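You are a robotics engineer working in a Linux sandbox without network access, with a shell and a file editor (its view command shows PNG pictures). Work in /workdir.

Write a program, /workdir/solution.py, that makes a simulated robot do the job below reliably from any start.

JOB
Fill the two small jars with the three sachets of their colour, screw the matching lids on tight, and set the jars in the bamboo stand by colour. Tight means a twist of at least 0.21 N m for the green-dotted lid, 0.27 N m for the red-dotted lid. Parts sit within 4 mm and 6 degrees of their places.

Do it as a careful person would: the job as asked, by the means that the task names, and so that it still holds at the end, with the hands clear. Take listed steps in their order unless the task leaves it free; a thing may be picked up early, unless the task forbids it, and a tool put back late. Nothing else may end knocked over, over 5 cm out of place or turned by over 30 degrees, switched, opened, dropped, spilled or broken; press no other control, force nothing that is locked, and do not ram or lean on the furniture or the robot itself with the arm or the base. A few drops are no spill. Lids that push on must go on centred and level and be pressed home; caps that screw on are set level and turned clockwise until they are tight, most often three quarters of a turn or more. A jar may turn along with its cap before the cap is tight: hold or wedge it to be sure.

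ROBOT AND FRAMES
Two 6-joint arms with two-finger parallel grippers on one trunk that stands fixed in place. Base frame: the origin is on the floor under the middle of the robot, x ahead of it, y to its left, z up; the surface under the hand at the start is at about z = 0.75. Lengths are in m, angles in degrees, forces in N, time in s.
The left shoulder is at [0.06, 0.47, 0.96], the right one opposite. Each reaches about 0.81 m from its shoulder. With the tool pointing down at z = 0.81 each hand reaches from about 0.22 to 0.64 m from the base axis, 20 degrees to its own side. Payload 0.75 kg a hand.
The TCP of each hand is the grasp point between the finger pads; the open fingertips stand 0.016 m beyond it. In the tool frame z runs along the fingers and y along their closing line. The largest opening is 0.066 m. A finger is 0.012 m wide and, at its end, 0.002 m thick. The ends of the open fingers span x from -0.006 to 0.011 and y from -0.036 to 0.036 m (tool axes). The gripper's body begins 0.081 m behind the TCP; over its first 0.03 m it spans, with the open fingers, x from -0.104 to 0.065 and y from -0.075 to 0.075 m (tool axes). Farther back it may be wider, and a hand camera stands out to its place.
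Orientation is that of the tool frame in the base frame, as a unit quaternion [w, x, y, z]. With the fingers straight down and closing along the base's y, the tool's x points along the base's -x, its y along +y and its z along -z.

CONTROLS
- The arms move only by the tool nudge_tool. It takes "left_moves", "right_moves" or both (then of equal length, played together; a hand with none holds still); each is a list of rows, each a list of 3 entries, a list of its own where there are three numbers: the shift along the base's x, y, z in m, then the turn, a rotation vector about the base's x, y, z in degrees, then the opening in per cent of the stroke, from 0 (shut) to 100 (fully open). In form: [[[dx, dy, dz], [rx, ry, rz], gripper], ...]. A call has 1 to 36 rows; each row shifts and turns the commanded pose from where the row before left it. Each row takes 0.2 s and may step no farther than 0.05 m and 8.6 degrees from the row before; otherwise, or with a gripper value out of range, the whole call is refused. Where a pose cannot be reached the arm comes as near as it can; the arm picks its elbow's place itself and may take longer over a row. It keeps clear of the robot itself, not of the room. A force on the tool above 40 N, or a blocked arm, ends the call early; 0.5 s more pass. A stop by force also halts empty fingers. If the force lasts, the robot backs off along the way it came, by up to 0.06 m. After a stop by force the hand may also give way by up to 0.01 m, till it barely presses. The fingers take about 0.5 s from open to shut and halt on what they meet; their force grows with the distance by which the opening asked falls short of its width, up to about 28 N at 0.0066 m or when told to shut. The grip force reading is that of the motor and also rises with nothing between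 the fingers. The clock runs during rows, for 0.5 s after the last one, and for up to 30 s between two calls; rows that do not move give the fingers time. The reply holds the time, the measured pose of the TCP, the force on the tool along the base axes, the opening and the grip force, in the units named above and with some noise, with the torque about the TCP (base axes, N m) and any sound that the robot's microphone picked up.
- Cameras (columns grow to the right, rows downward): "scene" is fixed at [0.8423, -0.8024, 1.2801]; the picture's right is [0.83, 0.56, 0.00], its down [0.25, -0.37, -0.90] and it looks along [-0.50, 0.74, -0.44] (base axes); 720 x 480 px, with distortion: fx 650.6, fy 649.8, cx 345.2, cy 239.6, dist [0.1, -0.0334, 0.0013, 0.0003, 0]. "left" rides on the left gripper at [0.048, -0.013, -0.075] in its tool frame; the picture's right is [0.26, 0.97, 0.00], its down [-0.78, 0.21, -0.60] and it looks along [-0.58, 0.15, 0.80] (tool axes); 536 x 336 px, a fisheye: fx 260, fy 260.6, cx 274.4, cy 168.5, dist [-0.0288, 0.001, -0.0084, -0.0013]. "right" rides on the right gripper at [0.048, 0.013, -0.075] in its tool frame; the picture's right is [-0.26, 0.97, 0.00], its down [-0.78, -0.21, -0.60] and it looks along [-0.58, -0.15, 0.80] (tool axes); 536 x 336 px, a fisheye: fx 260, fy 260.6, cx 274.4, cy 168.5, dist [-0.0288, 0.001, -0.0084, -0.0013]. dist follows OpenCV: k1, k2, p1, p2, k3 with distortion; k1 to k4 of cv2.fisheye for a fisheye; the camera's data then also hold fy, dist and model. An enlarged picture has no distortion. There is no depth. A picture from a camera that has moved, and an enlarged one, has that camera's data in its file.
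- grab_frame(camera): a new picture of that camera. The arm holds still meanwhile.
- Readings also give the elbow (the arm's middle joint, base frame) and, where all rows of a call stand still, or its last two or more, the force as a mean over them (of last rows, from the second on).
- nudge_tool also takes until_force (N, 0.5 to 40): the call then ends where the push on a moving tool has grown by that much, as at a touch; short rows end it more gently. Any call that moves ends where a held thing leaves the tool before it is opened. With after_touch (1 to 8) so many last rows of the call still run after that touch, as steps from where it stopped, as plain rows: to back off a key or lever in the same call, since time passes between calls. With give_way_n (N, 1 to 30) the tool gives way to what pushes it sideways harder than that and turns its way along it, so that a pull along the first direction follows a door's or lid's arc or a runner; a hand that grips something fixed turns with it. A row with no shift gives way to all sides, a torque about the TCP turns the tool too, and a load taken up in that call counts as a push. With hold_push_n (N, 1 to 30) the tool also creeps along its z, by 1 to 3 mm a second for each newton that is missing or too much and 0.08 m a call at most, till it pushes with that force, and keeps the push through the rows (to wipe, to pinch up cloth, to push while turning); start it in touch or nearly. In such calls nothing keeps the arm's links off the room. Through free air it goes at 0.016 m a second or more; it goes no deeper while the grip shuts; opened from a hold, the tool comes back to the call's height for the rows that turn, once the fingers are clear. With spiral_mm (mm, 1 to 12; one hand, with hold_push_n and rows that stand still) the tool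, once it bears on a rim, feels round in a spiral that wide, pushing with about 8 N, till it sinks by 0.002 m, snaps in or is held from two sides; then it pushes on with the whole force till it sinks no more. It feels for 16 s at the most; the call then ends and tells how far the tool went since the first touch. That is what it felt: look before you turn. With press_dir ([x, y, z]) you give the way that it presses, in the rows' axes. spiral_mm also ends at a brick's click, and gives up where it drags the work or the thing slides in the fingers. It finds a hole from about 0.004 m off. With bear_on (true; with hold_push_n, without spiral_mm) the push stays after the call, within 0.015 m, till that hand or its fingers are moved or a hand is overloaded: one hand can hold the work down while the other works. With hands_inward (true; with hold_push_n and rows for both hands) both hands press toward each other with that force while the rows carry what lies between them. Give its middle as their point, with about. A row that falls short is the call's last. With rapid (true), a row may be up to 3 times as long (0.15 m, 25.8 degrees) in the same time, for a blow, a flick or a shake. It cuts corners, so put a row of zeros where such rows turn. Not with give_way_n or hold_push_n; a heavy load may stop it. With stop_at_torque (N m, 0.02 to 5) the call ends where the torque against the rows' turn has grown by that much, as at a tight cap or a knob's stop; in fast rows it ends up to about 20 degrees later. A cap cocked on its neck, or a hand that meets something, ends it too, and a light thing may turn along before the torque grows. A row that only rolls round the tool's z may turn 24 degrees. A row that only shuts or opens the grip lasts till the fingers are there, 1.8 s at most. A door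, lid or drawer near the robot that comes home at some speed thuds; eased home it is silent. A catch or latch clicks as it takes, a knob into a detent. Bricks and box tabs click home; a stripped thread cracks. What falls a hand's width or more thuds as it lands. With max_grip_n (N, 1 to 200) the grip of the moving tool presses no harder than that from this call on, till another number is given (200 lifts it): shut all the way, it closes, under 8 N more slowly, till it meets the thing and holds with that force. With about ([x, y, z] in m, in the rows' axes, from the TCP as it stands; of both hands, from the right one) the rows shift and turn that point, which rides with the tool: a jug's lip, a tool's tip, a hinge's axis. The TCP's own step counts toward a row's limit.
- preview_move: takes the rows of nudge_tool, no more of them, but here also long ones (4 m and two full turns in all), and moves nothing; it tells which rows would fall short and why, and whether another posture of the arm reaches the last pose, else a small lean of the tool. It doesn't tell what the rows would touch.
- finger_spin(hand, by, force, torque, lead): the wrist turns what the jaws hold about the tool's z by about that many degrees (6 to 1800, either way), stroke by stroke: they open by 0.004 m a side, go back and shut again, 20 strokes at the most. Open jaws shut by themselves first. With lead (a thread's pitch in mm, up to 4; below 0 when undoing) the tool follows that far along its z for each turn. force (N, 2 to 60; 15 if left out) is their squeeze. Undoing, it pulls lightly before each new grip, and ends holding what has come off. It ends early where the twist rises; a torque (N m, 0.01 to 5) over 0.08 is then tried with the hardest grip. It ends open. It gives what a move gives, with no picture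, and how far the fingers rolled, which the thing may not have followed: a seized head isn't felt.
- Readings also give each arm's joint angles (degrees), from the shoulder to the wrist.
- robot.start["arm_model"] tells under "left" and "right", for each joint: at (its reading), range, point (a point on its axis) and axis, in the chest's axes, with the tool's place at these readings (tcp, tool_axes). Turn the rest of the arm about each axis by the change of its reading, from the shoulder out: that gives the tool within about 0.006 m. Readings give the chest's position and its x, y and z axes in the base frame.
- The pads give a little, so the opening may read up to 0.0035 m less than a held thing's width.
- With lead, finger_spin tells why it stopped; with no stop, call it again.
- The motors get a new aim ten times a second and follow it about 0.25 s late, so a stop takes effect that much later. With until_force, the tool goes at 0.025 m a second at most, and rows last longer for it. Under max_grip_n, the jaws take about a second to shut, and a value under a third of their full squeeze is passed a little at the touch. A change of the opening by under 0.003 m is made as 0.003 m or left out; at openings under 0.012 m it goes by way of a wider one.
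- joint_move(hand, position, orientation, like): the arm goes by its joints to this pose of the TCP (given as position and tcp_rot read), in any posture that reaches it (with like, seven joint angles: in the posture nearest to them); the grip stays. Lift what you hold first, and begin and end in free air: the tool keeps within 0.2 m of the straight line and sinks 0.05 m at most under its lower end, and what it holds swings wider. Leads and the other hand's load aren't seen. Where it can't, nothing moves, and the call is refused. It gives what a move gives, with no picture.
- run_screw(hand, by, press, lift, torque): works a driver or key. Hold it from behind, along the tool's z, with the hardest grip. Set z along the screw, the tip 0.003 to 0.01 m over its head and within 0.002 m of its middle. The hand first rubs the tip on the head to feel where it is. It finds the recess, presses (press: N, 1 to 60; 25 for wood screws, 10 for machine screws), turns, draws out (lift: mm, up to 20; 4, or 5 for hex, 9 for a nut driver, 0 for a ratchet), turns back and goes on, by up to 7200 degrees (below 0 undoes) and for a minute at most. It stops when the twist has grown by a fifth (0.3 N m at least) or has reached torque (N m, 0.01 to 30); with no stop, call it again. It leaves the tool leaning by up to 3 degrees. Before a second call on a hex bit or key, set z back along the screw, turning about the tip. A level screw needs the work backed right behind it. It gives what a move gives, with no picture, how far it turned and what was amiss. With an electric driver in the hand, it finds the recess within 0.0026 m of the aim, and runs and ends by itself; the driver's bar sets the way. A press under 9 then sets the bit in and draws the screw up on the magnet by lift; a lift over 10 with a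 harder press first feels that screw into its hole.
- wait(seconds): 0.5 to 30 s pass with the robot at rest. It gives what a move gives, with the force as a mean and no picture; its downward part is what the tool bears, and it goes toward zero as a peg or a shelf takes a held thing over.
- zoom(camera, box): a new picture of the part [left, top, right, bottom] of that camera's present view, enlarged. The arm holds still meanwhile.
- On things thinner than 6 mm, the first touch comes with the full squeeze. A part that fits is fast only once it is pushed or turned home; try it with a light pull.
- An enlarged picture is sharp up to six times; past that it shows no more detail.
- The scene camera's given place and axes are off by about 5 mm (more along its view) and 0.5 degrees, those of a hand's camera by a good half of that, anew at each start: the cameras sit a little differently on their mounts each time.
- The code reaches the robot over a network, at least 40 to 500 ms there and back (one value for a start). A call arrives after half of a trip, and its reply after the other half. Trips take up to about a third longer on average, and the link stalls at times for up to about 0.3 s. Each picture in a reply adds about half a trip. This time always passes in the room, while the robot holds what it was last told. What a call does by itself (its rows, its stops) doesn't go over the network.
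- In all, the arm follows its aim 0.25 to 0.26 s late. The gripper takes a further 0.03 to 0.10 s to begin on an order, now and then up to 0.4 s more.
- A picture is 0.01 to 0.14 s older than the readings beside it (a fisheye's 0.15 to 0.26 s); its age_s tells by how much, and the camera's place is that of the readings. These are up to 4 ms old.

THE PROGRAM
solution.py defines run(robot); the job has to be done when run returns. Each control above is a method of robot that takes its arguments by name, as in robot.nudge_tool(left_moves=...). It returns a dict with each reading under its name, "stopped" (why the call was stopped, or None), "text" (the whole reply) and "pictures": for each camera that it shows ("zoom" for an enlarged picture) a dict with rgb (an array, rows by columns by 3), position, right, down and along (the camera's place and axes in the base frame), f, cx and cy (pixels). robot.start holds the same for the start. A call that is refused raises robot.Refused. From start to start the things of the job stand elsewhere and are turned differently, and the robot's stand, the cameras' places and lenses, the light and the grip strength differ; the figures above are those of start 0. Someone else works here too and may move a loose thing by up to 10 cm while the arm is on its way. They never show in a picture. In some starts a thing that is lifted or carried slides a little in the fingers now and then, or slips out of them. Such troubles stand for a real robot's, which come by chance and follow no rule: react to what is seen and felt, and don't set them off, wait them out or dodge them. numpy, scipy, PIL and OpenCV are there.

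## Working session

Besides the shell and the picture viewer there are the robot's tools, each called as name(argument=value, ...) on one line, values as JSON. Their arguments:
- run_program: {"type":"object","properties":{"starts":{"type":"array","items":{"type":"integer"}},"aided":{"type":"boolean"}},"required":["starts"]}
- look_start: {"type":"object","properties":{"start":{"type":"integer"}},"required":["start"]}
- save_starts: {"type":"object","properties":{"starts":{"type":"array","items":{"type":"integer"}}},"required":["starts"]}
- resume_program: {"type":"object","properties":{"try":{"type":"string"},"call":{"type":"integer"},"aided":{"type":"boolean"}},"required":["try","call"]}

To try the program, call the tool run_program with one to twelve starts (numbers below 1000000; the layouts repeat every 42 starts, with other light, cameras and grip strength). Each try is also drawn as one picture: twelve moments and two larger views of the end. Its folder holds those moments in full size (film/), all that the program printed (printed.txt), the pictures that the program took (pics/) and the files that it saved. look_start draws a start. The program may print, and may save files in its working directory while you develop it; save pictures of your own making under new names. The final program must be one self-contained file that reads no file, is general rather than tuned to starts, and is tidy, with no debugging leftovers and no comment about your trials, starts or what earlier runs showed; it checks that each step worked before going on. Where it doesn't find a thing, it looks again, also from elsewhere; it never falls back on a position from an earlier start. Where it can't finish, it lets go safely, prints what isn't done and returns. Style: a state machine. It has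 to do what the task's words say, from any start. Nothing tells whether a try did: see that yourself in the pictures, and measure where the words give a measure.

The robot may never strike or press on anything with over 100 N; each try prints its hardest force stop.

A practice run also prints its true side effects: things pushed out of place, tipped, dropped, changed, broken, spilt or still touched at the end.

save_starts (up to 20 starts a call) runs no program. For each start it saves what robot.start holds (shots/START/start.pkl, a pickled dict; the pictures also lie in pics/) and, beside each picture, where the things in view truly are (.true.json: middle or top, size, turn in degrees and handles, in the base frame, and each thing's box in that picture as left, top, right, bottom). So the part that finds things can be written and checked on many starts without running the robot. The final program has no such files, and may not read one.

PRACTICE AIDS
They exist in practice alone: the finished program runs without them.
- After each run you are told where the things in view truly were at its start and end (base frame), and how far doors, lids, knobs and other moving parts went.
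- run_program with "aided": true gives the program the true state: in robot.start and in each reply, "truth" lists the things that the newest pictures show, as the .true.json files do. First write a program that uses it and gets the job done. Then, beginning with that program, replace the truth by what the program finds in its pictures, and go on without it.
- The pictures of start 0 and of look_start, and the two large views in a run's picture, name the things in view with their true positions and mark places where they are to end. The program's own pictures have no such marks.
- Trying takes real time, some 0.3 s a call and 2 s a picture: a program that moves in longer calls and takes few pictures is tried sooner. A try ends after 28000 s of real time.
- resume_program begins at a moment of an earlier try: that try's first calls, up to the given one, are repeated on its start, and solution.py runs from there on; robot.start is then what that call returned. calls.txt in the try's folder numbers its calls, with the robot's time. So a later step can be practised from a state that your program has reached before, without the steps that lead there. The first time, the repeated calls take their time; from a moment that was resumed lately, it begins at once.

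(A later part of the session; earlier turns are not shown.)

```bash
cd /workdir && cat src/00_base.py src/10_picture.py src/20_arm.py
```

```text
"""Fill two jars with tea sachets, screw their lids on tight and set them in the bamboo stand.

The right hand carries the jars and turns the lids. The left hand brings the sachets and steadies each
jar while its lid is turned. The things are found with the hand cameras, and the same sightings correct
the arms' readings. Lengths are in metres, angles in radians and poses are 4 x 4 matrices.
"""
import functools
import heapq
import itertools

import cv2
import numpy as np
from scipy.spatial import ConvexHull

DEG = np.pi / 180
MM = 0.001
X, Y, Z = np.eye(3)
COLOURS = ("green", "red")
TABLE = 0.75
STROKE = 0.066


class Trouble(Exception):
    """A step did not work out."""


def require(condition, complaint):
    if not condition:
        raise Trouble(complaint)


# ---------------------------------------------------------------- geometry

def length(v):
    return np.linalg.norm(v, axis=-1)


def unit(v):
    return v / np.maximum(length(v), 1e-12)[..., None]


def rot(vector):
    return cv2.Rodrigues(np.asarray(vector, float))[0]


def rotvec(matrix):
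    skew = np.array([matrix[2, 1] - matrix[1, 2], matrix[0, 2] - matrix[2, 0], matrix[1, 0] - matrix[0, 1]]) / 2
    angle = np.arctan2(length(skew), (np.trace(matrix) - 1) / 2)
    return unit(skew) * angle if angle < 3 else cv2.Rodrigues(np.ascontiguousarray(matrix))[0].ravel()


def frame(position=(0, 0, 0), axes=np.eye(3)):
    pose = np.eye(4)
    pose[:3, :3], pose[:3, 3] = axes, position
    return pose


def turn(vector):
    return frame(axes=rot(vector))


def twist(six):
    return frame(six[:3], rot(six[3:]))


def inverse(pose):
    return frame(-pose[:3, :3].T @ pose[:3, 3], pose[:3, :3].T)


def apply(pose, points):
    return np.asarray(points) @ pose[:3, :3].T + pose[:3, 3]


def shifted(pose, shift):
    return frame(pose[:3, 3] + shift, pose[:3, :3])


def difference(to, start):
    """Shift and turn, along the base axes, that lead from one pose to another."""
    return np.r_[to[:3, 3] - start[:3, 3], rotvec(to[:3, :3] @ start[:3, :3].T)]


def stepped(pose, step):
    return frame(pose[:3, 3] + step[:3], rot(step[3:]) @ pose[:3, :3])


def adjoint(pose):
    """The matrix that carries a small shift and turn out of the frame at this pose."""
    matrix = np.kron(np.eye(2), pose[:3, :3])
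    matrix[:3, 3:] = np.cross(pose[:3, 3], pose[:3, :3].T).T
    return matrix


def eased(count):
    """Shares of a way, in steps that are shorter at both ends."""
    shares = np.arange(1, count + 1) / count
    return shares - 0.4 * np.sin(2 * np.pi * shares) / (2 * np.pi)


def wrap(angle, period=2 * np.pi):
    return (angle + period / 2) % period - period / 2


def heading(vector):
    return np.arctan2(vector[1], vector[0])


def level(angle):
    return np.array([np.cos(angle), np.sin(angle), 0])


def tilt(pose):
    return np.arccos(np.clip(pose[2, 2], -1, 1))


def apart(pose, other):
    """The distance between two poses as seen from above."""
    return length(pose[:2, 3] - other[:2, 3])


def on_table(xy, yaw=0.0):
    return frame((xy[0], xy[1], TABLE), rot(Z * yaw))


def tool_axes(yaw, pitch=0.0):
    """Fingers down and the camera facing yaw, then swung up that way by pitch."""
    return rot(Z * yaw) @ rot(-Y * pitch) @ np.diag([-1.0, 1, -1])


def backed(tool, distance=0.045):
    return tool @ frame(-Z * distance)


def ring(count):
    angles = (np.arange(count) + 0.5) * 2 * np.pi / count
    return np.stack([np.cos(angles), np.sin(angles), np.zeros(count)], 1)


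def grid(*lines):
    return np.array(list(itertools.product(*lines)), float)


def box(low, high):
    return grid(*zip(low, high))


def block(size, at=np.zeros(3)):
    return box((-0.5, -0.5, 0), (0.5, 0.5, 1)) * size + at


def cylinder(radius, height):
    return np.concatenate([ring(16) * radius * 1.02 + Z * z for z in (0, height)])


class Body:
    """A shape made of convex parts, each given by its corners. With a pose it makes a solid."""

    def __init__(self, *parts):
        self.planes, points = [], []
        for corners in parts:
            hull = ConvexHull(corners)
            self.planes.append(np.unique(hull.equations.round(5), axis=0))
            for face in hull.simplices:
                for a, b in itertools.combinations(corners[np.sort(face)], 2):
                    points.append(np.linspace(a, b, min(int(length(a - b) / 0.02), 12) + 2))
        self.points = np.unique(np.concatenate(points).round(4), axis=0)
        self.middle = (self.points.min(0) + self.points.max(0)) / 2
        self.radius = length(self.points - self.middle).max()

    def distance(self, points):
        return np.min([(points @ planes[:, :3].T + planes[:, 3]).max(-1) for planes in self.planes], axis=0)

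    def hides(self, eye, points):
        """Which of the points lie behind it as seen from the eye. What is right by the eye is its own mount."""
        hidden, nearest = np.zeros(len(points), bool), 0.025 / length(points - eye)
        for planes in self.planes:
            rates = (points - eye) @ planes[:, :3].T + 1e-12
            shares = -(planes[:, :3] @ eye + planes[:, 3]) / rates
            enter, leave = np.where(rates < 0, shares, -9).max(1), np.where(rates > 0, shares, 9).min(1)
            hidden |= (nearest < enter) & (enter < np.minimum(leave, 0.99))
        return hidden


def gap(solid, other, enough=0.05):
    """The distance between two solids, roughly so beyond enough."""
    (body, pose), (other_body, other_pose) = solid, other
    relative = inverse(other_pose) @ pose
    rough = other_body.distance(apply(relative, body.middle)) - body.radius
    if rough > enough:
        return rough
    return min(other_body.distance(apply(relative, body.points)).min(),
               body.distance(apply(inverse(relative), other_body.points)).min())


# ---------------------------------------------------------------- choosing among options

UNFIT = 1000.0


def crowding(margin):
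    """The cost of a margin: none from 25 mm up, and prohibitive under 2 mm."""
    return max(0.025 / margin - 1, 0.0) if margin > 2 * MM else UNFIT


def cheapest(options, costs):
    """The option with the least sum of costs, and that sum. costs(option) yields them one by one."""
    queue = [(0.0, number, costs(option), option) for number, option in enumerate(options)]
    while queue and queue[0][0] < UNFIT:
        total, number, rest, option = heapq.heappop(queue)
        cost = next(rest, None)
        if cost is None:
            return option, total
        heapq.heappush(queue, (total + cost, number, rest, option))
    return None, UNFIT


# ---------------------------------------------------------------- pictures

class Picture:
    """An image with its lens and with the camera's pose in the base frame."""

    def __init__(self, data):
        self.rgb = np.asarray(data["rgb"], np.float32)
        self.size = np.array(self.rgb.shape[1::-1])
        self.focal = np.array([data["f"], data.get("fy", data["f"])])
        self.centre = np.array([data["cx"], data["cy"]])
        self.fisheye = data["dist"] if data.get("model") == "fisheye" else None
        u, _, v = np.linalg.svd(np.array([data["right"], data["down"], data["along"]], float).T)
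        self.pose = frame(data["position"], u @ v)
        self.joints = None
        self._maps = {}

    @property
    def eye(self):
        return self.pose[:3, 3]

    def _radius(self, angle):
        """How far from the picture's centre a ray at this angle falls, in focal lengths."""
        if self.fisheye is None:
            return np.tan(angle)
        return angle * np.polyval([*self.fisheye[::-1], 1], angle ** 2)

    def pixels(self, points):
        local = (np.asarray(points) - self.eye) @ self.pose[:3, :3]
        aside = length(local[..., :2]) + 1e-12
        radius = self._radius(np.minimum(np.arctan2(aside, local[..., 2]), 1.4))
        return local[..., :2] * (radius / aside)[..., None] * self.focal + self.centre

    def on_plane(self, pixel, height):
        """Where the ray through a pixel meets the level plane at this height above the table."""
        aside = (pixel - self.centre) / self.focal
        angles = np.linspace(0, 1.4, 300)
        angle = np.interp(length(aside), self._radius(angles), angles)
        ray = self.pose[:3, :3] @ np.r_[unit(aside) * np.sin(angle), np.cos(angle)]
        return self.eye + ray * (TABLE + height - self.eye[2]) / min(ray[2], -0.02)

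    def contains(self, pixels, margin=4):
        return np.all((pixels >= margin) & (pixels <= self.size - 1 - margin), axis=-1)

    def map(self, kind):
        """How much each pixel looks like a kind of surface, from 0 to 1."""
        if kind not in self._maps:
            red, green, blue = np.moveaxis(np.log(cv2.GaussianBlur(self.rgb, (0, 0), 0.9) + 10), -1, 0)
            if kind == "red":
                value = (red - green - np.maximum(green - blue, 0) - 0.1) / 0.5
            elif kind == "green":
                value = (np.minimum(green - red, green - blue) - 0.03) / 0.3
            elif kind == "brown":
                table = (green - blue > 0.1) & (np.abs(red - green - 0.12) < 0.1) & (np.log(120) < red) & (red < np.log(255))
                hue = red - green - 0.35 * (green - blue)
                value = (hue - np.median(np.append(hue[table], 0)) - 0.03) / 0.08
            elif kind == "vivid":
                value = np.maximum(np.ptp([red, green, blue], axis=0) / 0.3 - 1, (np.maximum(red, green) - np.log(220)) / 0.15)
            else:
                value = (np.log(105) - np.maximum(red, np.maximum(green, blue))) / 0.5
            self._maps[kind] = np.clip(value, 0, 1).astype(np.float32)
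        return self._maps[kind]

    def sample(self, kind, pixels):
        image = self.rgb if kind == "rgb" else self.map(kind)
        flat = np.asarray(pixels, np.float32).reshape(-1, 2)
        values = cv2.remap(image, np.resize(flat, (-(-len(flat) // 512), 512, 2)), None, cv2.INTER_LINEAR)
        return values.reshape((-1,) + image.shape[2:])[:len(flat)].reshape(np.shape(pixels)[:-1] + image.shape[2:])

    def patches(self, kind, height, least=25):
        """Where the larger patches of a kind of surface lie, if they are at this height and near the robot."""
        _, _, stats, middles = cv2.connectedComponentsWithStats((self.map(kind) > 0.5).astype(np.uint8))
        points = [self.on_plane(middle, height) for middle in middles[1:][stats[1:, cv2.CC_STAT_AREA] >= least]]
        return [point for point in points if 0.15 < point[0] < 0.85 and abs(point[1]) < 0.8]

    def edges(self, kind, pixels, normals, reach):
        """Where a surface ends along each normal, to a fraction of a pixel, and whether it plainly does."""
        steps = np.arange(-reach - 3, reach + 4.0)
        p = self.sample(kind, pixels[:, None] + normals[:, None] * steps[:, None])
        drop = p[:, :-6] + p[:, 1:-5] + p[:, 2:-4] - p[:, 4:-2] - p[:, 5:-1] - p[:, 6:]
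        best = (drop * (1 - 0.3 * (steps[3:-3] / reach) ** 2)).argmax(1)
        found = pixels + normals * steps[3:-3][best, None]
        colours = self.sample("rgb", found[:, None] + normals[:, None] * np.linspace(-4, 4, 17)[:, None])
        near, far = colours[:, :3].mean(1), colours[:, -3:].mean(1)
        share = np.einsum("ijk,ik->ij", colours - far[:, None], near - far) / (length(near - far)[:, None] ** 2 + 1)
        found += normals * (np.clip(share, 0, 1).sum(1) * 0.5 - 4.25)[:, None]
        return found, (drop.max(1) > 0.75) & self.contains(found)

    def match(self, thing, pose, reach, plane=(X, Y)):
        """Slide a thing's outline in a plane round a pose. Gives the best score, up to 1, and its pose."""
        step = max(MM, reach / 10)
        line = np.arange(-reach, reach + step / 2, step)
        shifts = (grid(line, line) @ np.array(plane))[:, None]
        scores = [np.zeros((len(shifts), 1))]
        for kind, points, outward in thing.outline(apply(inverse(pose), self.eye)):
            if len(points):
                inside, outside = (self.sample(kind, self.pixels(apply(pose, (points + outward * off)[::2]) + shifts))
                                   for off in (-1.2 * step, 1.2 * step))
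                scores.append(inside - outside)
        scores = np.concatenate(scores, 1).mean(1)
        return scores.max(), shifted(pose, shifts[scores.argmax(), 0])


class Sighting:
    """A thing's pose fitted to its edges in one picture. cover is the share of them that fit."""

    def __init__(self, picture, thing, pose, in_view, reaches=(10, 5, 3)):
        self.picture, self.pose, self.cover = picture, pose, 0.0
        prior = 1 / np.where(thing.unseen, 1e-4, [0.01, 0.01, 0.01, 0.05, 0.05, 0.1]) ** 2
        for reach in reaches:
            points, found, normals, total = self._edges(thing, in_view, reach)
            if len(points) < 14:
                self.cover = 0.0
                return
            start = self.pose

            def misses(step):
                return np.sum((picture.pixels(apply(start @ twist(step), points)) - found) * normals, 1)

            step, scale = np.zeros(6), max(reach / 5, 0.4 * thing.roughness)
            for looseness in (4, 3, 2, 1, 1, 1, 1):
                miss = misses(step)
                slopes = np.stack([(misses(step + d) - miss) / 1e-5 for d in np.eye(6) * 1e-5], 1)
                weights = 1 / (scale ** 2 + (miss / looseness) ** 2)
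                self.information = slopes.T @ (slopes * weights[:, None]) + np.diag(prior)
                drift = difference(inverse(pose) @ start @ twist(step), frame())
                step -= np.linalg.solve(self.information, slopes.T @ (miss * weights) + prior * drift)
            self.pose = start @ twist(step)
            self.cover = np.sum(np.abs(misses(step)) < thing.roughness) / total

    def _edges(self, thing, in_view, reach):
        picture, rows, total = self.picture, [np.zeros((0, 7))], 0
        for kind, points, outward in thing.outline(apply(inverse(self.pose), picture.eye)):
            if len(points) < 3:
                continue
            pixels = picture.pixels(apply(self.pose, points))
            away = picture.pixels(apply(self.pose, points + outward * MM)) - pixels
            ahead, behind = np.roll(pixels, -1, 0) - pixels, pixels - np.roll(pixels, 1, 0)
            lengths = length([ahead, behind])
            along = np.where((lengths[0] < lengths[1])[:, None], ahead, behind)
            along = np.where((lengths.max(0) < 1.3 * lengths.min(0))[:, None], ahead + behind, along)
            normals = unit(along[:, ::-1] * [1, -1])
            normals *= np.sign(np.sum(normals * away, 1))[:, None]
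            found, plain = picture.edges(kind, pixels, normals, reach)
            visible = in_view(apply(self.pose, points))
            rows.append(np.concatenate([points, found, normals], 1)[plain & visible])
            total += visible.sum()
        rows = np.concatenate(rows)
        return rows[:, :3], rows[:, 3:5], rows[:, 5:], total


# ---------------------------------------------------------------- arms

@functools.lru_cache(maxsize=None)
def hand_body(opening_mm):
    """Fingers, rail, cameras, motor and wrist, in the tool's frame."""
    half = opening_mm / 2
    finger = np.concatenate([grid((-2, 8), (half, half + 2), [17]), grid((-22, 28), (half + 4, half + 22), (-40, -68))])
    parts = (finger, finger * (1, -1, 1), box((-30, -75, -95), (35, 75, -68)), box((35, -30, -92), (65, 30, -72)),
             box((-110, -24, -135), (17, 24, -92)), box((-35, -35, -230), (35, 35, -95)))
    return Body(*(part * MM for part in parts))


class Arm:
    """One arm with its camera. Its poses are true ones: the readings, corrected by its calibration."""

    LOW = np.array([-172, -101, 4, -172, -102, -172]) * DEG
    HIGH = np.array([172, 68, 175, 172, 123, 172]) * DEG
    LEAST_STEP = np.array([0.05, 0.05, 0.07, 0.15, 0.12, 0.25]) * DEG
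    FOREARM = Body(box((-0.02, -0.04, -0.04), (0.3, 0.04, 0.04)))
    holder = None

    def __init__(self, robot, side, pair):
        self.robot, self.side, self.pair = robot, side, pair
        model = robot.start["arm_model"][side]
        points, chest = np.array(model["point"]), np.array(robot.start["chest position"])
        self.shoulder = chest + points[1]
        self.upper, self.fore, self.hand = length(np.diff([*points[1::2], model["tcp"]], axis=0))
        self.crank = np.arccos((points[3] - points[1])[2] / self.upper) - model["at"][1] * DEG
        self.signs = np.array([1, 1, 1, 1, 1, 1] if side == "right" else [-1, 1, 1, -1, 1, -1])
        self.lens = Picture(robot.start["pictures"][side])
        self.mount = inverse(frame(chest + model["tcp"], np.array(model["tool_axes"]).T)) @ self.lens.pose
        self.errors, self.slots = np.zeros(12), None
        self.grip = 100.0
        self.lag = np.zeros((6, 2))
        self.lag_doubt = np.array([np.diag([0, slack * DEG]) ** 2 for slack in (0.05, 0.2, 0.1, 0.05, 0.08, 0.05)])
        self._read(robot.start)
        self._restart(self._lead(self.joints, 0))

    # -- kinematics

    def links(self, q):
        """The poses of the forearm and of the tool at these joint angles."""
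        waist = rot(Z * q[0])
        elbow = self.shoulder + waist @ rot(Y * (q[1] + self.crank)) @ Z * self.upper
        forearm = waist @ rot(Y * (q[1] + q[2] - np.pi / 2))
        hand = forearm @ rot(X * q[3]) @ rot(Y * q[4]) @ rot(X * q[5])
        tcp = elbow + forearm[:, 0] * self.fore + hand[:, 0] * self.hand
        return frame(elbow, forearm), frame(tcp, hand @ rot(Y * np.pi / 2))

    def forward(self, q):
        return self.links(q)[1]

    def solve(self, tool, near=None):
        """The joint angles for a tool pose, stretched toward it if it is too far."""
        to_wrist = tool[:3, 3] - tool[:3, 2] * self.hand - self.shoulder
        span, upper, fore = length(to_wrist), self.upper, self.fore
        lift = np.arccos(np.clip((upper ** 2 + span ** 2 - fore ** 2) / (2 * upper * span), -1, 1))
        bend = np.arccos(np.clip((span ** 2 - upper ** 2 - fore ** 2) / (2 * upper * fore), -1, 1))
        q = np.zeros(6)
        q[:3] = heading(to_wrist), np.arctan2(length(to_wrist[:2]), to_wrist[2]) - lift - self.crank, bend + self.crank
        m = (rot(Z * q[0]) @ rot(Y * (q[1] + q[2] - np.pi / 2))).T @ tool[:3, :3] @ rot(-Y * np.pi / 2)
        q[3:] = np.arctan2(m[1, 0], -m[2, 0]), np.arccos(np.clip(m[0, 0], -1, 1)), np.arctan2(m[0, 1], m[0, 2])
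        if np.abs(wrap(q - (0 if near is None else near)))[[3, 5]] @ (2, 1) > 1.5 * np.pi:
            q[3:] = wrap(q[3] + np.pi), -q[4], wrap(q[5] + np.pi)
        return q if near is None else near + wrap(q - near)

    def tool_at(self, q):
        return self.forward(q + self.errors[:6])

    def camera_at(self, q):
        return self.tool_at(q) @ self.mount @ twist(self.errors[6:])

    def joints_for(self, tool, near=None):
        return self.solve(tool, near) - self.errors[:6]

    def bearing(self, point):
        return heading(point - self.shoulder)

    def strain(self, q):
        """The cost of coming near the arm's full stretch or a joint's limit."""
        stretch = (self.upper + self.fore) * (1 - np.cos((q[2] - self.crank) / 2))
        return crowding(stretch) + crowding(0.3 * min((q - self.LOW).min(), (self.HIGH - q).min()))

    def wobble(self, tool):
        """The cost of working where the arm follows small moves badly: stretched out or with an awkward wrist."""
        q = self.joints_for(tool)
        return ((max(0, 72 * DEG - q[2] + self.crank) / (12 * DEG)) ** 2 + min(8, crowding(0.07 * abs(q[4])))
                + min(3, max(0, abs(q[3]) / (8 * DEG) - 9)))

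    def solids(self, q, opening=None):
        forearm, tool = self.links(q + self.errors[:6])
        return [(hand_body(round((self.opening if opening is None else opening) / MM)), tool), (self.FOREARM, forearm)]

    # -- readings

    @property
    def pose(self):
        return self.tool_at(self.joints)

    @property
    def opening(self):
        return self.reading[self.side + "_opening"]

    @property
    def torque(self):
        return np.array(self.reading[self.side + "_wrist_torque"])

    def _read(self, reply):
        self.reading = reply
        w, *v = reply[self.side + "_tcp_rot"]
        tool = frame(reply[self.side + "_position"], rot(unit(np.array(v)) * 2 * np.arctan2(length(v), w)))
        angles = np.delete(reply[self.side + "_joint angles"], 2) * DEG * self.signs
        self.joints = self.solve(tool, angles) if abs(angles[4]) > 10 * DEG and angles[2] > 25 * DEG else angles

    # -- motion

    def _lead(self, q, ways):
        """How far the command must lead each joint: against its weight, and against friction on its way."""
        upper, fore, hand = np.sin(q[1] + self.crank), np.sin(q[1] + q[2]), np.sin(q[1] + q[2] + q[4])
        sag = np.array([0, 1.04 * upper + 0.71 * fore + 0.4 * hand, 0.05 * fore + 0.32 * hand, 0, 0.24 * hand, 0])
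        slack = np.array([0.16, 0.86 + 0.45 * upper, 0.4 + 0.11 * upper, 0.08, 0.22, 0.15])
        return (ways * slack - sag) * DEG + self.lag[:, 0] + ways * self.lag[:, 1]

    def _learn_lag(self, moved, ways, misses):
        """Correct the lead of each joint that was to move by how far it has missed its goal."""
        self.lag_doubt[:, 0, 0] += (0.04 * DEG) ** 2 + (0.003 * length(moved)) ** 2
        for j in np.flatnonzero(ways):
            h = np.array([1, ways[j]])
            gain = self.lag_doubt[j] @ h / (h @ self.lag_doubt[j] @ h + (0.12 * DEG) ** 2)
            self.lag[j] += gain * np.clip(misses[j], -DEG, DEG)
            self.lag_doubt[j] -= np.outer(gain, h @ self.lag_doubt[j])

    def _restart(self, lead):
        """At the start and after a stop the command begins anew from about where the tool is."""
        self.lag[:, 0] = 0
        self.lag_doubt[:, 0, 0] += (0.3 * DEG) ** 2
        self.command = self.forward(self.joints + lead)

    def _anchor(self):
        """Rows are relative, and one that falls short leaves the command unknown. Set it outright."""
        self._restart(self._lead(self.joints, 0))
        spin = rotvec(self.command[:3, :3]) / 2
        self.robot.joint_move(hand=self.side, position=self.command[:3, 3].tolist(), like=self.reading[self.side + "_joint angles"],
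                              orientation=np.r_[np.cos(length(spin)), unit(spin) * np.sin(length(spin))].tolist())

    def send(self, poses, **options):
        """Command poses as they are."""
        rows = []
        for pose in poses:
            step = difference(pose, self.command)
            count = int(max(length(step[:3]) / 0.049, length(step[3:]) / (8.4 * DEG))) + 1
            shift, spin = np.round(step[:3] / count, 4), np.round(step[3:] / count / DEG, 1)
            rows += [[shift.tolist(), spin.tolist(), self.grip]] * count
            self.command = stepped(self.command, np.r_[shift, spin * DEG] * count)
        for first in range(0, len(rows), 36):
            reply = self.robot.nudge_tool(**{self.side + "_moves": rows[first:first + 36]}, **options)
            for arm in self.pair:
                arm._read(reply)
            if reply["stopped"]:
                self._restart(0)
                raise Trouble(f"the {self.side} arm was stopped: {reply['stopped']}")
            for name in reply:
                if "out of reach" in name:
                    self._anchor()
                    raise Trouble(f"the {self.side} arm fell short in {reply[name]}")

    def at_rest(self, q):
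        """The command that just bears the arm's weight, so that it doesn't creep on."""
        return self.forward(q + self._lead(q, 0))

    def _paced(self, path):
        """A path with shorter rows where the wrist is nearly straight, since there the robot can't follow long ones."""
        rows = [self.joints]
        for q in path:
            extra = int(abs(q[4] - rows[-1][4]) / (2.5 * DEG)) * (min(abs(q[4]), abs(rows[-1][4])) < 10 * DEG)
            rows += list(np.linspace(rows[-1], q, extra + 2)[1:])
        return rows[1:]

    def follow(self, path, touching=False):
        """Lead the arm through a list of joint angles, one a row, making up for the joints' lag."""
        before = q = self.joints
        ways, poses = np.zeros(6), []
        for goal in self._paced(path) + path[-1:] * 2:
            goal = np.clip(goal, self.LOW, self.HIGH)
            moving = np.abs(goal - q) > self.LEAST_STEP
            ways, q = np.where(moving, np.sign(goal - q), ways), np.where(moving, goal, q)
            poses.append(self.forward(q + self._lead(q, ways)))
        self.send(poses + [self.at_rest(q)])
        if not touching:
            self._learn_lag(q - before, ways, q - self.joints)

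    def line(self, q, goal, speed=0.15):
        """Joint angles, one a row, that take the tool straight to a pose."""
        start, path = self.tool_at(q), [q]
        step = difference(goal, start)
        for share in eased(int(1.4 * max(length(step[:3]) / (0.2 * speed), length(step[3:]) / (7 * DEG))) + 1):
            ahead = self.joints_for(stepped(start, step * share), path[-1])
            path += list(np.linspace(path[-1], ahead, int(np.abs(ahead - path[-1]).max() / (10 * DEG)) + 2)[1:])
        return path[1:]

    def arc(self, q, goal):
        """Joint angles, one a row, that take the tool to a pose by turning all joints evenly."""
        change = self.joints_for(goal) - q
        count = int(np.abs(change * [2, 2, 1.5, 1, 1, 0.8]).max() / (5 * DEG)) + 1
        return [q + change * share for share in eased(count)]

    def roll_to(self, angle):
        """Joint angles, one a row, that turn the last joint alone."""
        change = np.eye(6)[5] * (angle - self.joints[5])
        return [self.joints + change * share for share in eased(int(abs(change[5]) / (6 * DEG)) + 1)]

    def move(self, *goals, speed=0.06, touching=False):
        path = [self.joints]
        for goal in goals:
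            path += self.line(path[-1], goal, speed)
        self.follow(path[1:], touching)

    def miss(self, goal):
        step = difference(goal, self.pose)
        return max(length(step[:3]), 0.1 * length(step[3:]))

    def settle(self, goal, within=MM, speed=0.06):
        """Go straight to a pose through free air and trim till it is met that nearly."""
        if self.miss(goal) > 4 * MM:
            self.move(goal, speed=speed)
        for late in range(-4, 9):
            if self.miss(goal) < within + max(late, 0) * 0.4 * MM:
                return
            if late > 0 and self.miss(goal) > 7 * MM:
                break
            self.follow([self.joints + 0.9 * (self.joints_for(goal, self.joints) - self.joints)])
        raise Trouble(f"the {self.side} hand doesn't get to its aim")

    def dip(self, entry, depth):
        """Go down through a pose by the shoulder alone, since the other joints would stray as they set off."""
        goal = self.joints_for(entry, self.joints)
        shoulder = np.eye(6)[1]
        per_metre = shoulder / length(entry[:2, 3] - self.shoulder[:2])
        self.settle(self.tool_at(goal - per_metre * 0.008), 2 * MM)
        for within in np.linspace(0.3, 0.9, 13) * MM:
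            errors = (goal - self.joints) * (1 - shoulder)
            if apart(self.tool_at(goal - errors), entry) < within:
                break
            self.follow([self.joints + 0.9 * errors])
        way = (goal - self.joints) * shoulder + per_metre * depth
        self.follow([self.joints + way * share for share in eased(6)], touching=True)

    def set_grip(self, width, force=200):
        self.grip = float(np.clip(100 * width / STROKE, 0, 100))
        self.send([self.command] * 3, max_grip_n=force)

    # -- camera

    def _picture(self, data):
        picture = Picture(data)
        self.joints = picture.joints = self.solve(picture.pose @ inverse(self.mount), self.joints)
        picture.pose = self.camera_at(self.joints)
        return picture

    def look(self):
        return self._picture(self.robot.grab_frame(camera=self.side)["pictures"][self.side])

    def zoom(self, points):
        """An enlarged picture of these points, as far as the camera has them in view."""
        self.lens.pose = self.camera_at(self.joints)
        pixels = np.clip(self.lens.pixels(points), 0, self.lens.size)
        half = np.clip(np.ptp(pixels, axis=0).max() / 2 + 6, 40, 160)
        middle = np.clip((pixels.min(0) + pixels.max(0)) / 2, half, self.lens.size - half)
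        corners = np.clip(np.r_[middle - half, middle + half], 0, np.tile(self.lens.size, 2))
        return self._picture(self.robot.zoom(camera=self.side, box=corners.tolist())["pictures"]["zoom"])
```

```bash
cd /workdir && cat src/30_things.py src/40_scene.py src/45_table.py
```

```text
# ---------------------------------------------------------------- things

class Thing:
    """Something whose pose is kept in the frame of its holder: a hand, another thing or (None) the room.

    Its own frame has the origin in the middle of its foot. outline(eye) lists, for an eye in that frame,
    (kind of surface, points on that surface's edge, directions that lead off the surface).
    guesses(picture) lists poses on the table where a picture may show it. roughness is how many pixels its
    edges stray from the outline, vagueness by how many degrees its lean is misread from the side and from
    above, and unseen marks the shifts and turns that its outline doesn't tell.
    """

    body = width = None
    is_round, grip_force, eye_level = False, 200, 0.02
    least_cover, roughness, vagueness = 0.6, 1.2, (0, 0)

    def __init__(self, name, colour=None):
        self.name, self.colour = name, colour
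        self.holder = self.anchor = self.errors = self.slots = self.taken_from = None
        self.is_missed = True

    @property
    def unseen(self):
        return 0, 0, 0, 0, 0, self.is_round

    @property
    def found(self):
        return all(link.anchor is not None for link in self.chain if isinstance(link, Thing))

    @property
    def held(self):
        """Its pose in its holder's frame."""
        return self.anchor @ twist(self.errors)

    @property
    def pose(self):
        return self.holder.pose @ self.held if self.holder else self.held

    @property
    def chain(self):
        """Itself, its holder, that one's holder and so on."""
        links = [self]
        while links[-1].holder:
            links.append(links[-1].holder)
        return links

    def at(self, height):
        return apply(self.pose, Z * height)

    def fits(self, arm):
        """Whether a shut hand's opening is the thing's width."""
        return -4 * MM < arm.opening - self.width < 2 * MM

    def misreading(self, eye):
        """The covariance of the errors in lean and distance that its fitted outline has as a whole."""
        ray, lever = eye - Z * self.eye_level, adjoint(frame(Z * self.eye_level))[:, 3:5]
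        slide = np.r_[ray * 0.6, 0, 0, 0]
        lean = np.interp(unit(ray)[2] ** 2, (0, 1), self.vagueness) * DEG
        return lean ** 2 * (lever @ lever.T + np.outer(slide, slide))


def box_rim(size, eye):
    """Points and outward directions on the silhouette of a flat box that is seen from above."""
    points, outward, half = [], [], np.array(size) / 2
    for out, along, count in ((X, Y, 24), (Y, X, 40), (-X, Y, 24), (-Y, X, 40)):
        middle = out * half + Z * (0 if (eye - out * half) @ out > 0 else size[2])
        points.append(middle + np.outer(np.linspace(-0.92, 0.92, count), along * half))
        outward.append(np.tile(out, (count, 1)))
    return np.concatenate(points), np.concatenate(outward)


class Lid(Thing):
    RADIUS, HEIGHT, DOT_RADIUS, DOT_HEIGHT = 0.030, 0.016, 0.015, 0.0155
    TIGHT = {"green": 0.21, "red": 0.27}
    body, width = Body(cylinder(RADIUS, HEIGHT)), 2 * RADIUS
    is_round, vagueness = True, (0.1, 0.1)

    def outline(self, eye):
        return [(self.colour, ring(72) * self.DOT_RADIUS + Z * self.DOT_HEIGHT, ring(72))]

    def guesses(self, picture):
        return [on_table(point) for point in picture.patches(self.colour, self.DOT_HEIGHT)]


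class Jar(Thing):
    RADIUS, HEIGHT, BAND, NECK = 0.0291, 0.134, (0.0627, 0.0907), 0.12
    LID_SET, LID_HOME = 0.126, 0.1215
    body, width = Body(cylinder(RADIUS, HEIGHT)), 2 * RADIUS
    is_round, least_cover, vagueness, eye_level = True, 0.4, (0.2, 1.2), np.mean(BAND)

    def outline(self, eye):
        """The near half of its coloured band. From low down the far half shows behind the lower edge."""
        (low, high), facing = self.BAND, heading(eye)
        half = np.arccos(min(1, self.RADIUS / max(length(eye[:2]), 1e-6)))
        arc = np.array([level(facing + angle) for angle in np.linspace(-0.9, 0.9, 40) * half]) * self.RADIUS
        rims = [(high, Z)] + [(low, -Z)] * bool(eye[2] > low + 4 * MM)
        points, outward = [arc + Z * height for height, _ in rims], [np.tile(way, (40, 1)) for _, way in rims]
        for side in (level(facing - half), level(facing + half)):
            points.append(side * self.RADIUS + np.outer(np.linspace(low + 3 * MM, high - 3 * MM, 12), Z))
            outward.append(np.tile(side, (12, 1)))
        return [(self.colour, np.concatenate(points), np.concatenate(outward))]

    def guesses(self, picture):
        points = picture.patches(self.colour, np.mean(self.BAND), 60)
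        return [on_table(point + level(heading(point - picture.eye)) * 0.015) for point in points]


class Stand(Thing):
    SIZE, WELLS = (0.176, 0.084, 0.024), {"green": X * -0.047, "red": X * 0.047}
    FELT, LIP = (0.0259, 0.0062), (0.0318, 0.0242)
    body, least_cover, vagueness = Body(block(SIZE)), 0.52, (0.25, 0.25)

    def well(self, colour):
        return self.pose @ frame(self.WELLS[colour] + Z * self.FELT[1])

    def outline(self, eye):
        """In each well the edge of the felt and the part of the lip that hides it."""
        parts = []
        for colour, centre in self.WELLS.items():
            points, outward = [], []
            for (radius, height), (other_radius, other_height) in ((self.FELT, self.LIP), (self.LIP, self.FELT)):
                edge = centre + ring(60) * radius + Z * height
                crossing = eye + (edge - eye) * (other_height - eye[2]) / (height - eye[2])
                seen = length((crossing - centre)[:, :2]) < other_radius - MM
                points.append(edge[seen])
                outward.append(ring(60)[seen])
            parts.append((colour, np.concatenate(points), np.concatenate(outward)))
        return parts

    def guesses(self, picture):
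        pairs = itertools.product(*(picture.patches(colour, 0.015) for colour in COLOURS))
        return [on_table((green + red) / 2, heading(red - green)) for green, red in pairs
                if 0.075 < length(red - green) < 0.115]


class Rack(Thing):
    PLATE, POCKET = (0.172, 0.084, 0.006), (0.048, 0.018, 0.05)
    PLACES = grid((-0.056, 0, 0.056), (-0.022, 0.022), [0])
    body, vagueness = Body(block(PLATE), block((0.16, 0.062, POCKET[2]))), (0.4, 0.4)

    def outline(self, eye):
        """The rim of its plate, as far as the pockets leave it in view."""
        points, outward = box_rim(self.PLATE, eye)
        seen = ~Rack.pockets().hides(eye, points + outward * MM)
        return [("brown", points[seen], outward[seen])]

    @staticmethod
    @functools.lru_cache(maxsize=None)
    def pockets():
        return Body(*(block(np.add(Rack.POCKET, 3 * MM), place) for place in Rack.PLACES))

    def guesses(self, picture):
        return [on_table(point, yaw) for point in picture.patches("brown", 0.025, 600)
                for yaw in np.arange(-np.pi, 0, 7.5 * DEG)]


class Sachet(Thing):
    SIZE = (0.036, 0.007, 0.120)
    body, width, grip_force = Body(block(SIZE)), SIZE[1], 8
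    least_cover, roughness, unseen = 0.55, 3.0, (0, 1, 0, 1, 0, 1)

    def outline(self, eye):
        """Its long edges below the fingers, and the line where its glossy print begins above the grey seam."""
        heights = np.linspace(0.015, 0.085, 20)
        edge = np.outer(np.interp(heights, (0.015, 0.033), (0.0172, 0.0164)), X) + np.outer(heights, Z)
        foot = np.outer(np.linspace(-0.014, 0.014, 20), X) + Z * 0.0127
        return [(self.colour, np.concatenate([edge, edge * (-1, 1, 1)]), np.repeat([X, -X], 20, axis=0)),
                ("vivid", foot, np.tile(-Z, (20, 1)))]


class Fingertips(Thing):
    EDGES = np.array([[(7.8, 1.75, 16.8), (11.1, 8.65, 0.8), (1, 0, 0.3)],
                      [(-2.0, 0, 16.6), (7.8, 0, 16.8), (0, 0, 1)],
                      [(-2.0, 0, 16.6), (-7.6, 1.55, 0.6), (-1, 0, 0)]])

    def outline(self, eye):
        shares = np.linspace(0.15, 0.85, 12)[:, None]
        return [("dark", ((start + (end - start) * shares) * MM + Y * self.holder.opening / 2) * mirror,
                 np.tile(off, (12, 1))) for mirror in ((1, 1, 1), (1, -1, 1)) for start, end, off in self.EDGES]


# ---------------------------------------------------------------- what is known

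class Scene:
    """The things' poses and the errors of the arms' readings, estimated together by a Kalman filter."""

    ARM_SPREAD = np.r_[np.array([1, 0.7, 0.7, 2, 2, 2]) * DEG, 3 * MM, 3 * MM, 4.5 * MM, [0.3 * DEG] * 3]
    VIEW_NOISE = np.r_[[0.4 * MM] * 3, [0.08 * DEG] * 3]
    STANDING = np.r_[0.03, 0.03, 0.3 * MM, 0.05 * DEG, 0.05 * DEG, 0.2]
    GRIPPED = np.r_[2 * MM, 0.3 * MM, 2 * MM, 0.7 * DEG, 3 * DEG, 0.7 * DEG]
    ON_NECK = np.r_[1.5 * MM, 1.5 * MM, 4 * MM, 5 * DEG, 5 * DEG, 0]
    FIXED = np.zeros(6)
    BENCH = (Body(box((-0.2, -0.8, 0.5), (0.183, 0.8, 0.848))), frame())

    def __init__(self, robot):
        self.arms = []
        self.arms += [Arm(robot, side, self.arms) for side in ("left", "right")]
        self.jars = {colour: Jar(colour + " jar", colour) for colour in COLOURS}
        self.lids = {colour: Lid(colour + "-dotted lid", colour) for colour in COLOURS}
        self.stand, self.rack = Stand("stand"), Rack("rack")
        self.sachets = [Sachet("sachet") for _ in Rack.PLACES]
        self.fingertips = {arm: Fingertips("fingertips") for arm in self.arms}
        self.loose = [self.stand, *self.lids.values(), *self.jars.values(), self.rack]
        self.things = self.loose + self.sachets
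        members = self.arms + self.things + list(self.fingertips.values())
        ends = np.cumsum([12 if member in self.arms else 6 for member in members])
        self.state, self.doubt = np.zeros(ends[-1]), np.zeros((ends[-1], ends[-1]))
        for member, first, end in zip(members, np.r_[0, ends], ends):
            member.slots, member.errors = np.arange(first, end), self.state[first:end]
        for arm, tips in self.fingertips.items():
            self.put(tips, arm, frame(), self.FIXED)
        for sachet in self.sachets:
            self.put_in_pocket(sachet)
        self.postures, self.surprises = {arm: arm.joints for arm in self.arms}, 0

    # -- bookkeeping

    def mistrust(self, arm):
        self.doubt[arm.slots, arm.slots] += self.ARM_SPREAD ** 2

    def put(self, thing, holder, held, spread):
        """Forget where a thing has been seen and expect it at a pose in a holder's frame."""
        thing.holder, thing.anchor, thing.errors[:] = holder, held, 0
        self.doubt[thing.slots] = self.doubt[:, thing.slots] = 0
        self.loosen(thing, spread)

    def loosen(self, thing, spread):
        """Allow for a thing's having shifted. In a hand the spread is one about the TCP."""
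        lever = adjoint(inverse(thing.anchor)) if thing.holder in self.arms else np.eye(6)
        self.doubt[np.ix_(thing.slots, thing.slots)] += lever * spread ** 2 @ lever.T

    def put_down(self, thing, pose):
        self.put(thing, None, on_table(pose[:2, 3], heading(pose[:3, 0])), self.STANDING)

    def put_in_pocket(self, sachet):
        self.put(sachet, self.rack, frame(Rack.PLACES[self.sachets.index(sachet)] + Z * Rack.PLATE[2]), self.FIXED)

    def put_in_hand(self, thing, arm):
        """The thing's x is made the way the hand faces, as far as its shape allows."""
        held = inverse(arm.pose) @ thing.pose
        facing = heading(held[2, :3] - held[0, :3])
        held = held @ turn(Z * (facing if thing.is_round else facing - wrap(facing, np.pi)))
        is_on_jar = isinstance(thing.holder, Jar)
        self.put(thing, arm, shifted(held, -Y * held[1, 3]), self.GRIPPED)
        thing.taken_from = thing.taken_from if is_on_jar else thing.pose

    def held_by(self, holder):
        return [thing for thing in self.things if thing.holder is holder]

    def solids(self, *left_out):
        """All that is known to be in the room, but for some things or arms and whatever they hold."""
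        things = [thing for thing in self.things if thing.found and not set(thing.chain) & set(left_out)]
        solids = [(thing.body, thing.pose) for thing in things if not isinstance(thing.holder, Jar) or thing in self.loose]
        return [self.BENCH] + solids + [solid for arm in self.arms if arm not in left_out for solid in arm.solids(arm.joints)]

    # -- seeing

    def view(self, arm, picture, thing=None):
        """A test of which points a hand's picture shows, with nothing but the thing itself in the way."""
        pose = thing.pose if thing else None
        solids = [solid for solid in self.solids() if not np.array_equal(solid[1], pose)]
        blockers = [(body, inverse(pose)) for body, pose in solids + arm.solids(picture.joints)[:1]]

        def in_view(points):
            seen = picture.contains(picture.pixels(points))
            for body, back in blockers:
                seen &= ~body.hides(apply(back, picture.eye), apply(back, points))
            return seen
        return in_view

    def absorb(self, arm, thing, sighting):
        """Take in a sighting, unless it doesn't agree with what is known."""
        for each in self.arms:
            self.doubt[each.slots[:6], each.slots[:6]] += (0.08 * DEG) ** 2 * np.abs(each.joints - self.postures[each])
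            self.postures[each] = each.joints
        slots = np.unique(np.concatenate([link.slots for link in [arm] + thing.chain]))
        back, before = inverse(sighting.pose) @ sighting.picture.pose, self.state.copy()

        def miss(change):
            self.state[slots] = before[slots] + change
            return difference(back @ inverse(arm.camera_at(sighting.picture.joints)) @ thing.pose, frame())

        noise = np.linalg.inv(sighting.information) + adjoint(back) * self.VIEW_NOISE ** 2 @ adjoint(back).T
        noise += np.diag(thing.unseen) + thing.misreading(back[:3, 3])
        change = np.zeros_like(before)
        for _ in range(3):
            now = miss(change[slots])
            slopes = np.stack([(miss(change[slots] + d) - now) / 1e-6 for d in np.eye(len(slots)) * 1e-6], 1)
            surprise = slopes @ change[slots] - now
            weight = np.linalg.inv(slopes @ self.doubt[np.ix_(slots, slots)] @ slopes.T + noise)
            gain = self.doubt[:, slots] @ slopes.T @ weight
            change = gain @ surprise
        sighting.oddness = np.sqrt(surprise @ weight @ surprise)
        agrees = sighting.oddness < 7
        self.state[:] = before + change * agrees
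        self.doubt -= gain @ slopes @ self.doubt[slots] * agrees
        self.doubt = (self.doubt + self.doubt.T) / 2
        return agrees

    def shown(self, arm, thing):
        """The points of a thing's outline that a hand's camera should have in view, and their share."""
        arm.lens.pose, arm.lens.joints = arm.camera_at(arm.joints), arm.joints
        parts = thing.outline(apply(inverse(thing.pose), arm.lens.eye))
        points = apply(thing.pose, np.concatenate([part[1] for part in parts]))
        seen = self.view(arm, arm.lens, thing)(points)
        return points[seen], seen.mean()

    def fit(self, arm, picture, thing, reach):
        """The best fit of a thing that may have slid over the table, or slid and swivelled between the fingers."""
        in_view = self.view(arm, picture, thing)
        if thing.holder not in self.arms:
            _, pose = picture.match(thing, thing.pose, reach)
            return Sighting(picture, thing, picture.match(thing, pose, 5 * MM)[1], in_view)
        hand = thing.holder.pose
        matches = [picture.match(thing, hand @ turn(Y * swivel * 3 * reach) @ thing.held, reach, hand[:3, [0, 2]].T)
                   for swivel in range(-3, 4)]
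        sightings = [Sighting(picture, thing, pose, in_view, (30, 20, 10, 5, 3)) for _, pose in matches]
        for sighting in sightings:
            sighting.cover *= thing.body.distance(apply(inverse(sighting.pose), apply(hand, Z * 0.008))) < 0.01
        return max(sightings, key=lambda sighting: sighting.cover)

    def sight(self, arm, thing, reach=0.008, extra_cover=0.0):
        """Measure a thing within reach of where it is expected. Tells whether it is there."""
        points, share = self.shown(arm, thing)
        if share < 0.25:
            return False
        picture = arm.zoom((points[:, None] + box([-reach / 2] * 3, [reach / 2] * 3)).reshape(-1, 3))
        sighting = self.fit(arm, picture, thing, reach)
        if sighting.cover < thing.least_cover + extra_cover:
            return False
        if not self.absorb(arm, thing, sighting):
            doubt, self.surprises = self.doubt.copy(), self.surprises + 1
            self.loosen(thing, self.GRIPPED * 6 if thing.holder in self.arms else self.STANDING)
            if not self.absorb(arm, thing, sighting):
                self.doubt = doubt
                return False
        thing.is_missed = False
        return True

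    def track(self, arm, thing):
        """Measure a thing that may have shifted a little, on the table or in the fingers."""
        if thing.holder in self.arms:
            self.loosen(thing, self.GRIPPED / 2)
        thing.is_missed = True
        return self.sight(arm, thing, extra_cover=0.1) or self.sight(arm, thing, 0.035)

    def sight_fingertips(self, arm):
        tips = self.fingertips[arm]
        picture = arm.zoom(apply(arm.pose, box((-0.015, -0.048, 0), (0.018, 0.048, 0.022))))
        sighting = Sighting(picture, tips, arm.pose, lambda points: picture.contains(picture.pixels(points)), (30, 10, 4))
        return sighting.cover > 0.7 and self.absorb(arm, tips, sighting)

    def discover(self, arm, picture, thing):
        """Search a wide picture for a thing that stands on the table, and measure it if it is there."""
        last_known = thing.found and thing.pose.copy()
        others = [other for other in self.loose if not other.is_missed and not other.holder]
        guesses = [pose for pose in thing.guesses(picture)
                   if all(other.body.distance(apply(inverse(other.pose), pose[:3, 3] + Z * 0.01)) > 0.01 for other in others)]
        matches = sorted((picture.match(thing, pose, 0.025) for pose in guesses), key=lambda match: -match[0])
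        for score, pose in matches[:2]:
            if score > 0.3:
                self.put_down(thing, pose)
                if self.sight(arm, thing, 0.012, 0.15):
                    return True
        thing.anchor = None
        if last_known is not False:
            self.put_down(thing, last_known)
        return False

    @staticmethod
    def colour_share(arm, colour, points):
        """The share of these points at which a hand's camera sees a colour."""
        picture = arm.zoom(points)
        return np.mean(picture.sample(colour, picture.pixels(points)) > 0.4)

    def colour_votes(self, arm, picture, sachet):
        """How much of a sachet's face shows each colour, and how much of that face is in view."""
        toward = unit(apply(inverse(sachet.pose), picture.eye) - Z * 0.08)[1]
        face = grid(np.linspace(-0.012, 0.012, 5), [np.sign(toward) * 3.5 * MM], np.linspace(0.06, 0.104, 12))
        points = apply(sachet.pose, face)
        pixels, seen = picture.pixels(points), self.view(arm, picture, sachet)(points)
        shares = [picture.sample(colour, pixels) > 0.4 for colour in COLOURS] + [seen]
        return np.mean(np.array(shares) & seen, 1) * abs(toward)


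class TableMap:
    """Where the table is bare, and where low or tall clutter may stand.

    A place is free at some height if the cameras have seen the table top's colour through it.
    """

    CELL, LOW_CLUTTER = 0.01, 0.08
    LINES = np.arange(0.1, 0.9, CELL), np.arange(-0.7, 0.7, CELL)

    def __init__(self, scene, views):
        cells, shape = grid(*self.LINES, [TABLE]), [len(line) for line in self.LINES]
        near = np.min([thing.body.distance(apply(inverse(thing.pose), cells + Z * MM)) for thing in scene.loose], 0)
        heights, votes = (0, 0.065, 0.11), np.zeros((3, len(cells)))
        for arm, picture in views:
            picture.pose = arm.camera_at(picture.joints)
            in_view, tints = scene.view(arm, picture), np.diff(np.log(picture.sample("rgb", picture.pixels(cells)) + 10))
            seen = in_view(cells) & (unit(picture.eye - cells)[:, 2] > 0.3)
            round_things = seen & (near > 0.015) & (near < 0.04)
            if round_things.sum() > 20:
                vote = seen * np.where(length(tints - np.median(tints[round_things], 0)) < 0.14, 3, -1)
                for layer, height in zip(votes, heights):
                    behind = picture.eye + (cells - picture.eye) / (1 - height / (picture.eye[2] - TABLE))
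                    layer += self._at(vote.reshape(shape), behind)
        bare = cv2.medianBlur(((votes[0] > 0) | (near < 0.008)).astype(np.uint8).reshape(shape), 5)
        table = cv2.fillConvexPoly(np.zeros_like(bare), cv2.convexHull(cv2.findNonZero(bare)), 1)
        disc = cv2.getStructuringElement(cv2.MORPH_ELLIPSE, (9, 9))
        low, tall = (cv2.morphologyEx((layer < 0).reshape(shape) & within, cv2.MORPH_OPEN, disc)
                     for layer, within in zip(votes[1:], (table, table & (1 - bare))))
        self.room, self.low, self.tall = self._depths(bare), self._depths(low), self._depths(tall)

    def _depths(self, mask):
        """How deep each cell lies in a region; below zero outside it."""
        inside, outside = (cv2.distanceTransform(part, cv2.DIST_L2, 5) for part in (mask, 1 - mask))
        return np.clip(np.where(mask, inside - 0.5, 0.5 - outside) * self.CELL, -1, 1)

    def _at(self, layer, points):
        return layer[tuple(np.clip(np.round((points[..., i] - line[0]) / self.CELL).astype(int), 0, len(line) - 1)
                           for i, line in enumerate(self.LINES))]

    def room_at(self, points):
        """How far bare table stretches round each point."""
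        return self._at(self.room, points)

    def cost(self, solids):
        """The cost of coming near clutter. It is never prohibitive, since the map is on the safe side."""
        points = np.concatenate([apply(pose, body.points) for body, pose in solids])
        low = np.minimum(self._at(self.low, points), TABLE + self.LOW_CLUTTER - points[:, 2])
        return max(0.0, max(low.max(), self._at(self.tall, points).max()) / 0.006 + 3) ** 2 / 2
```

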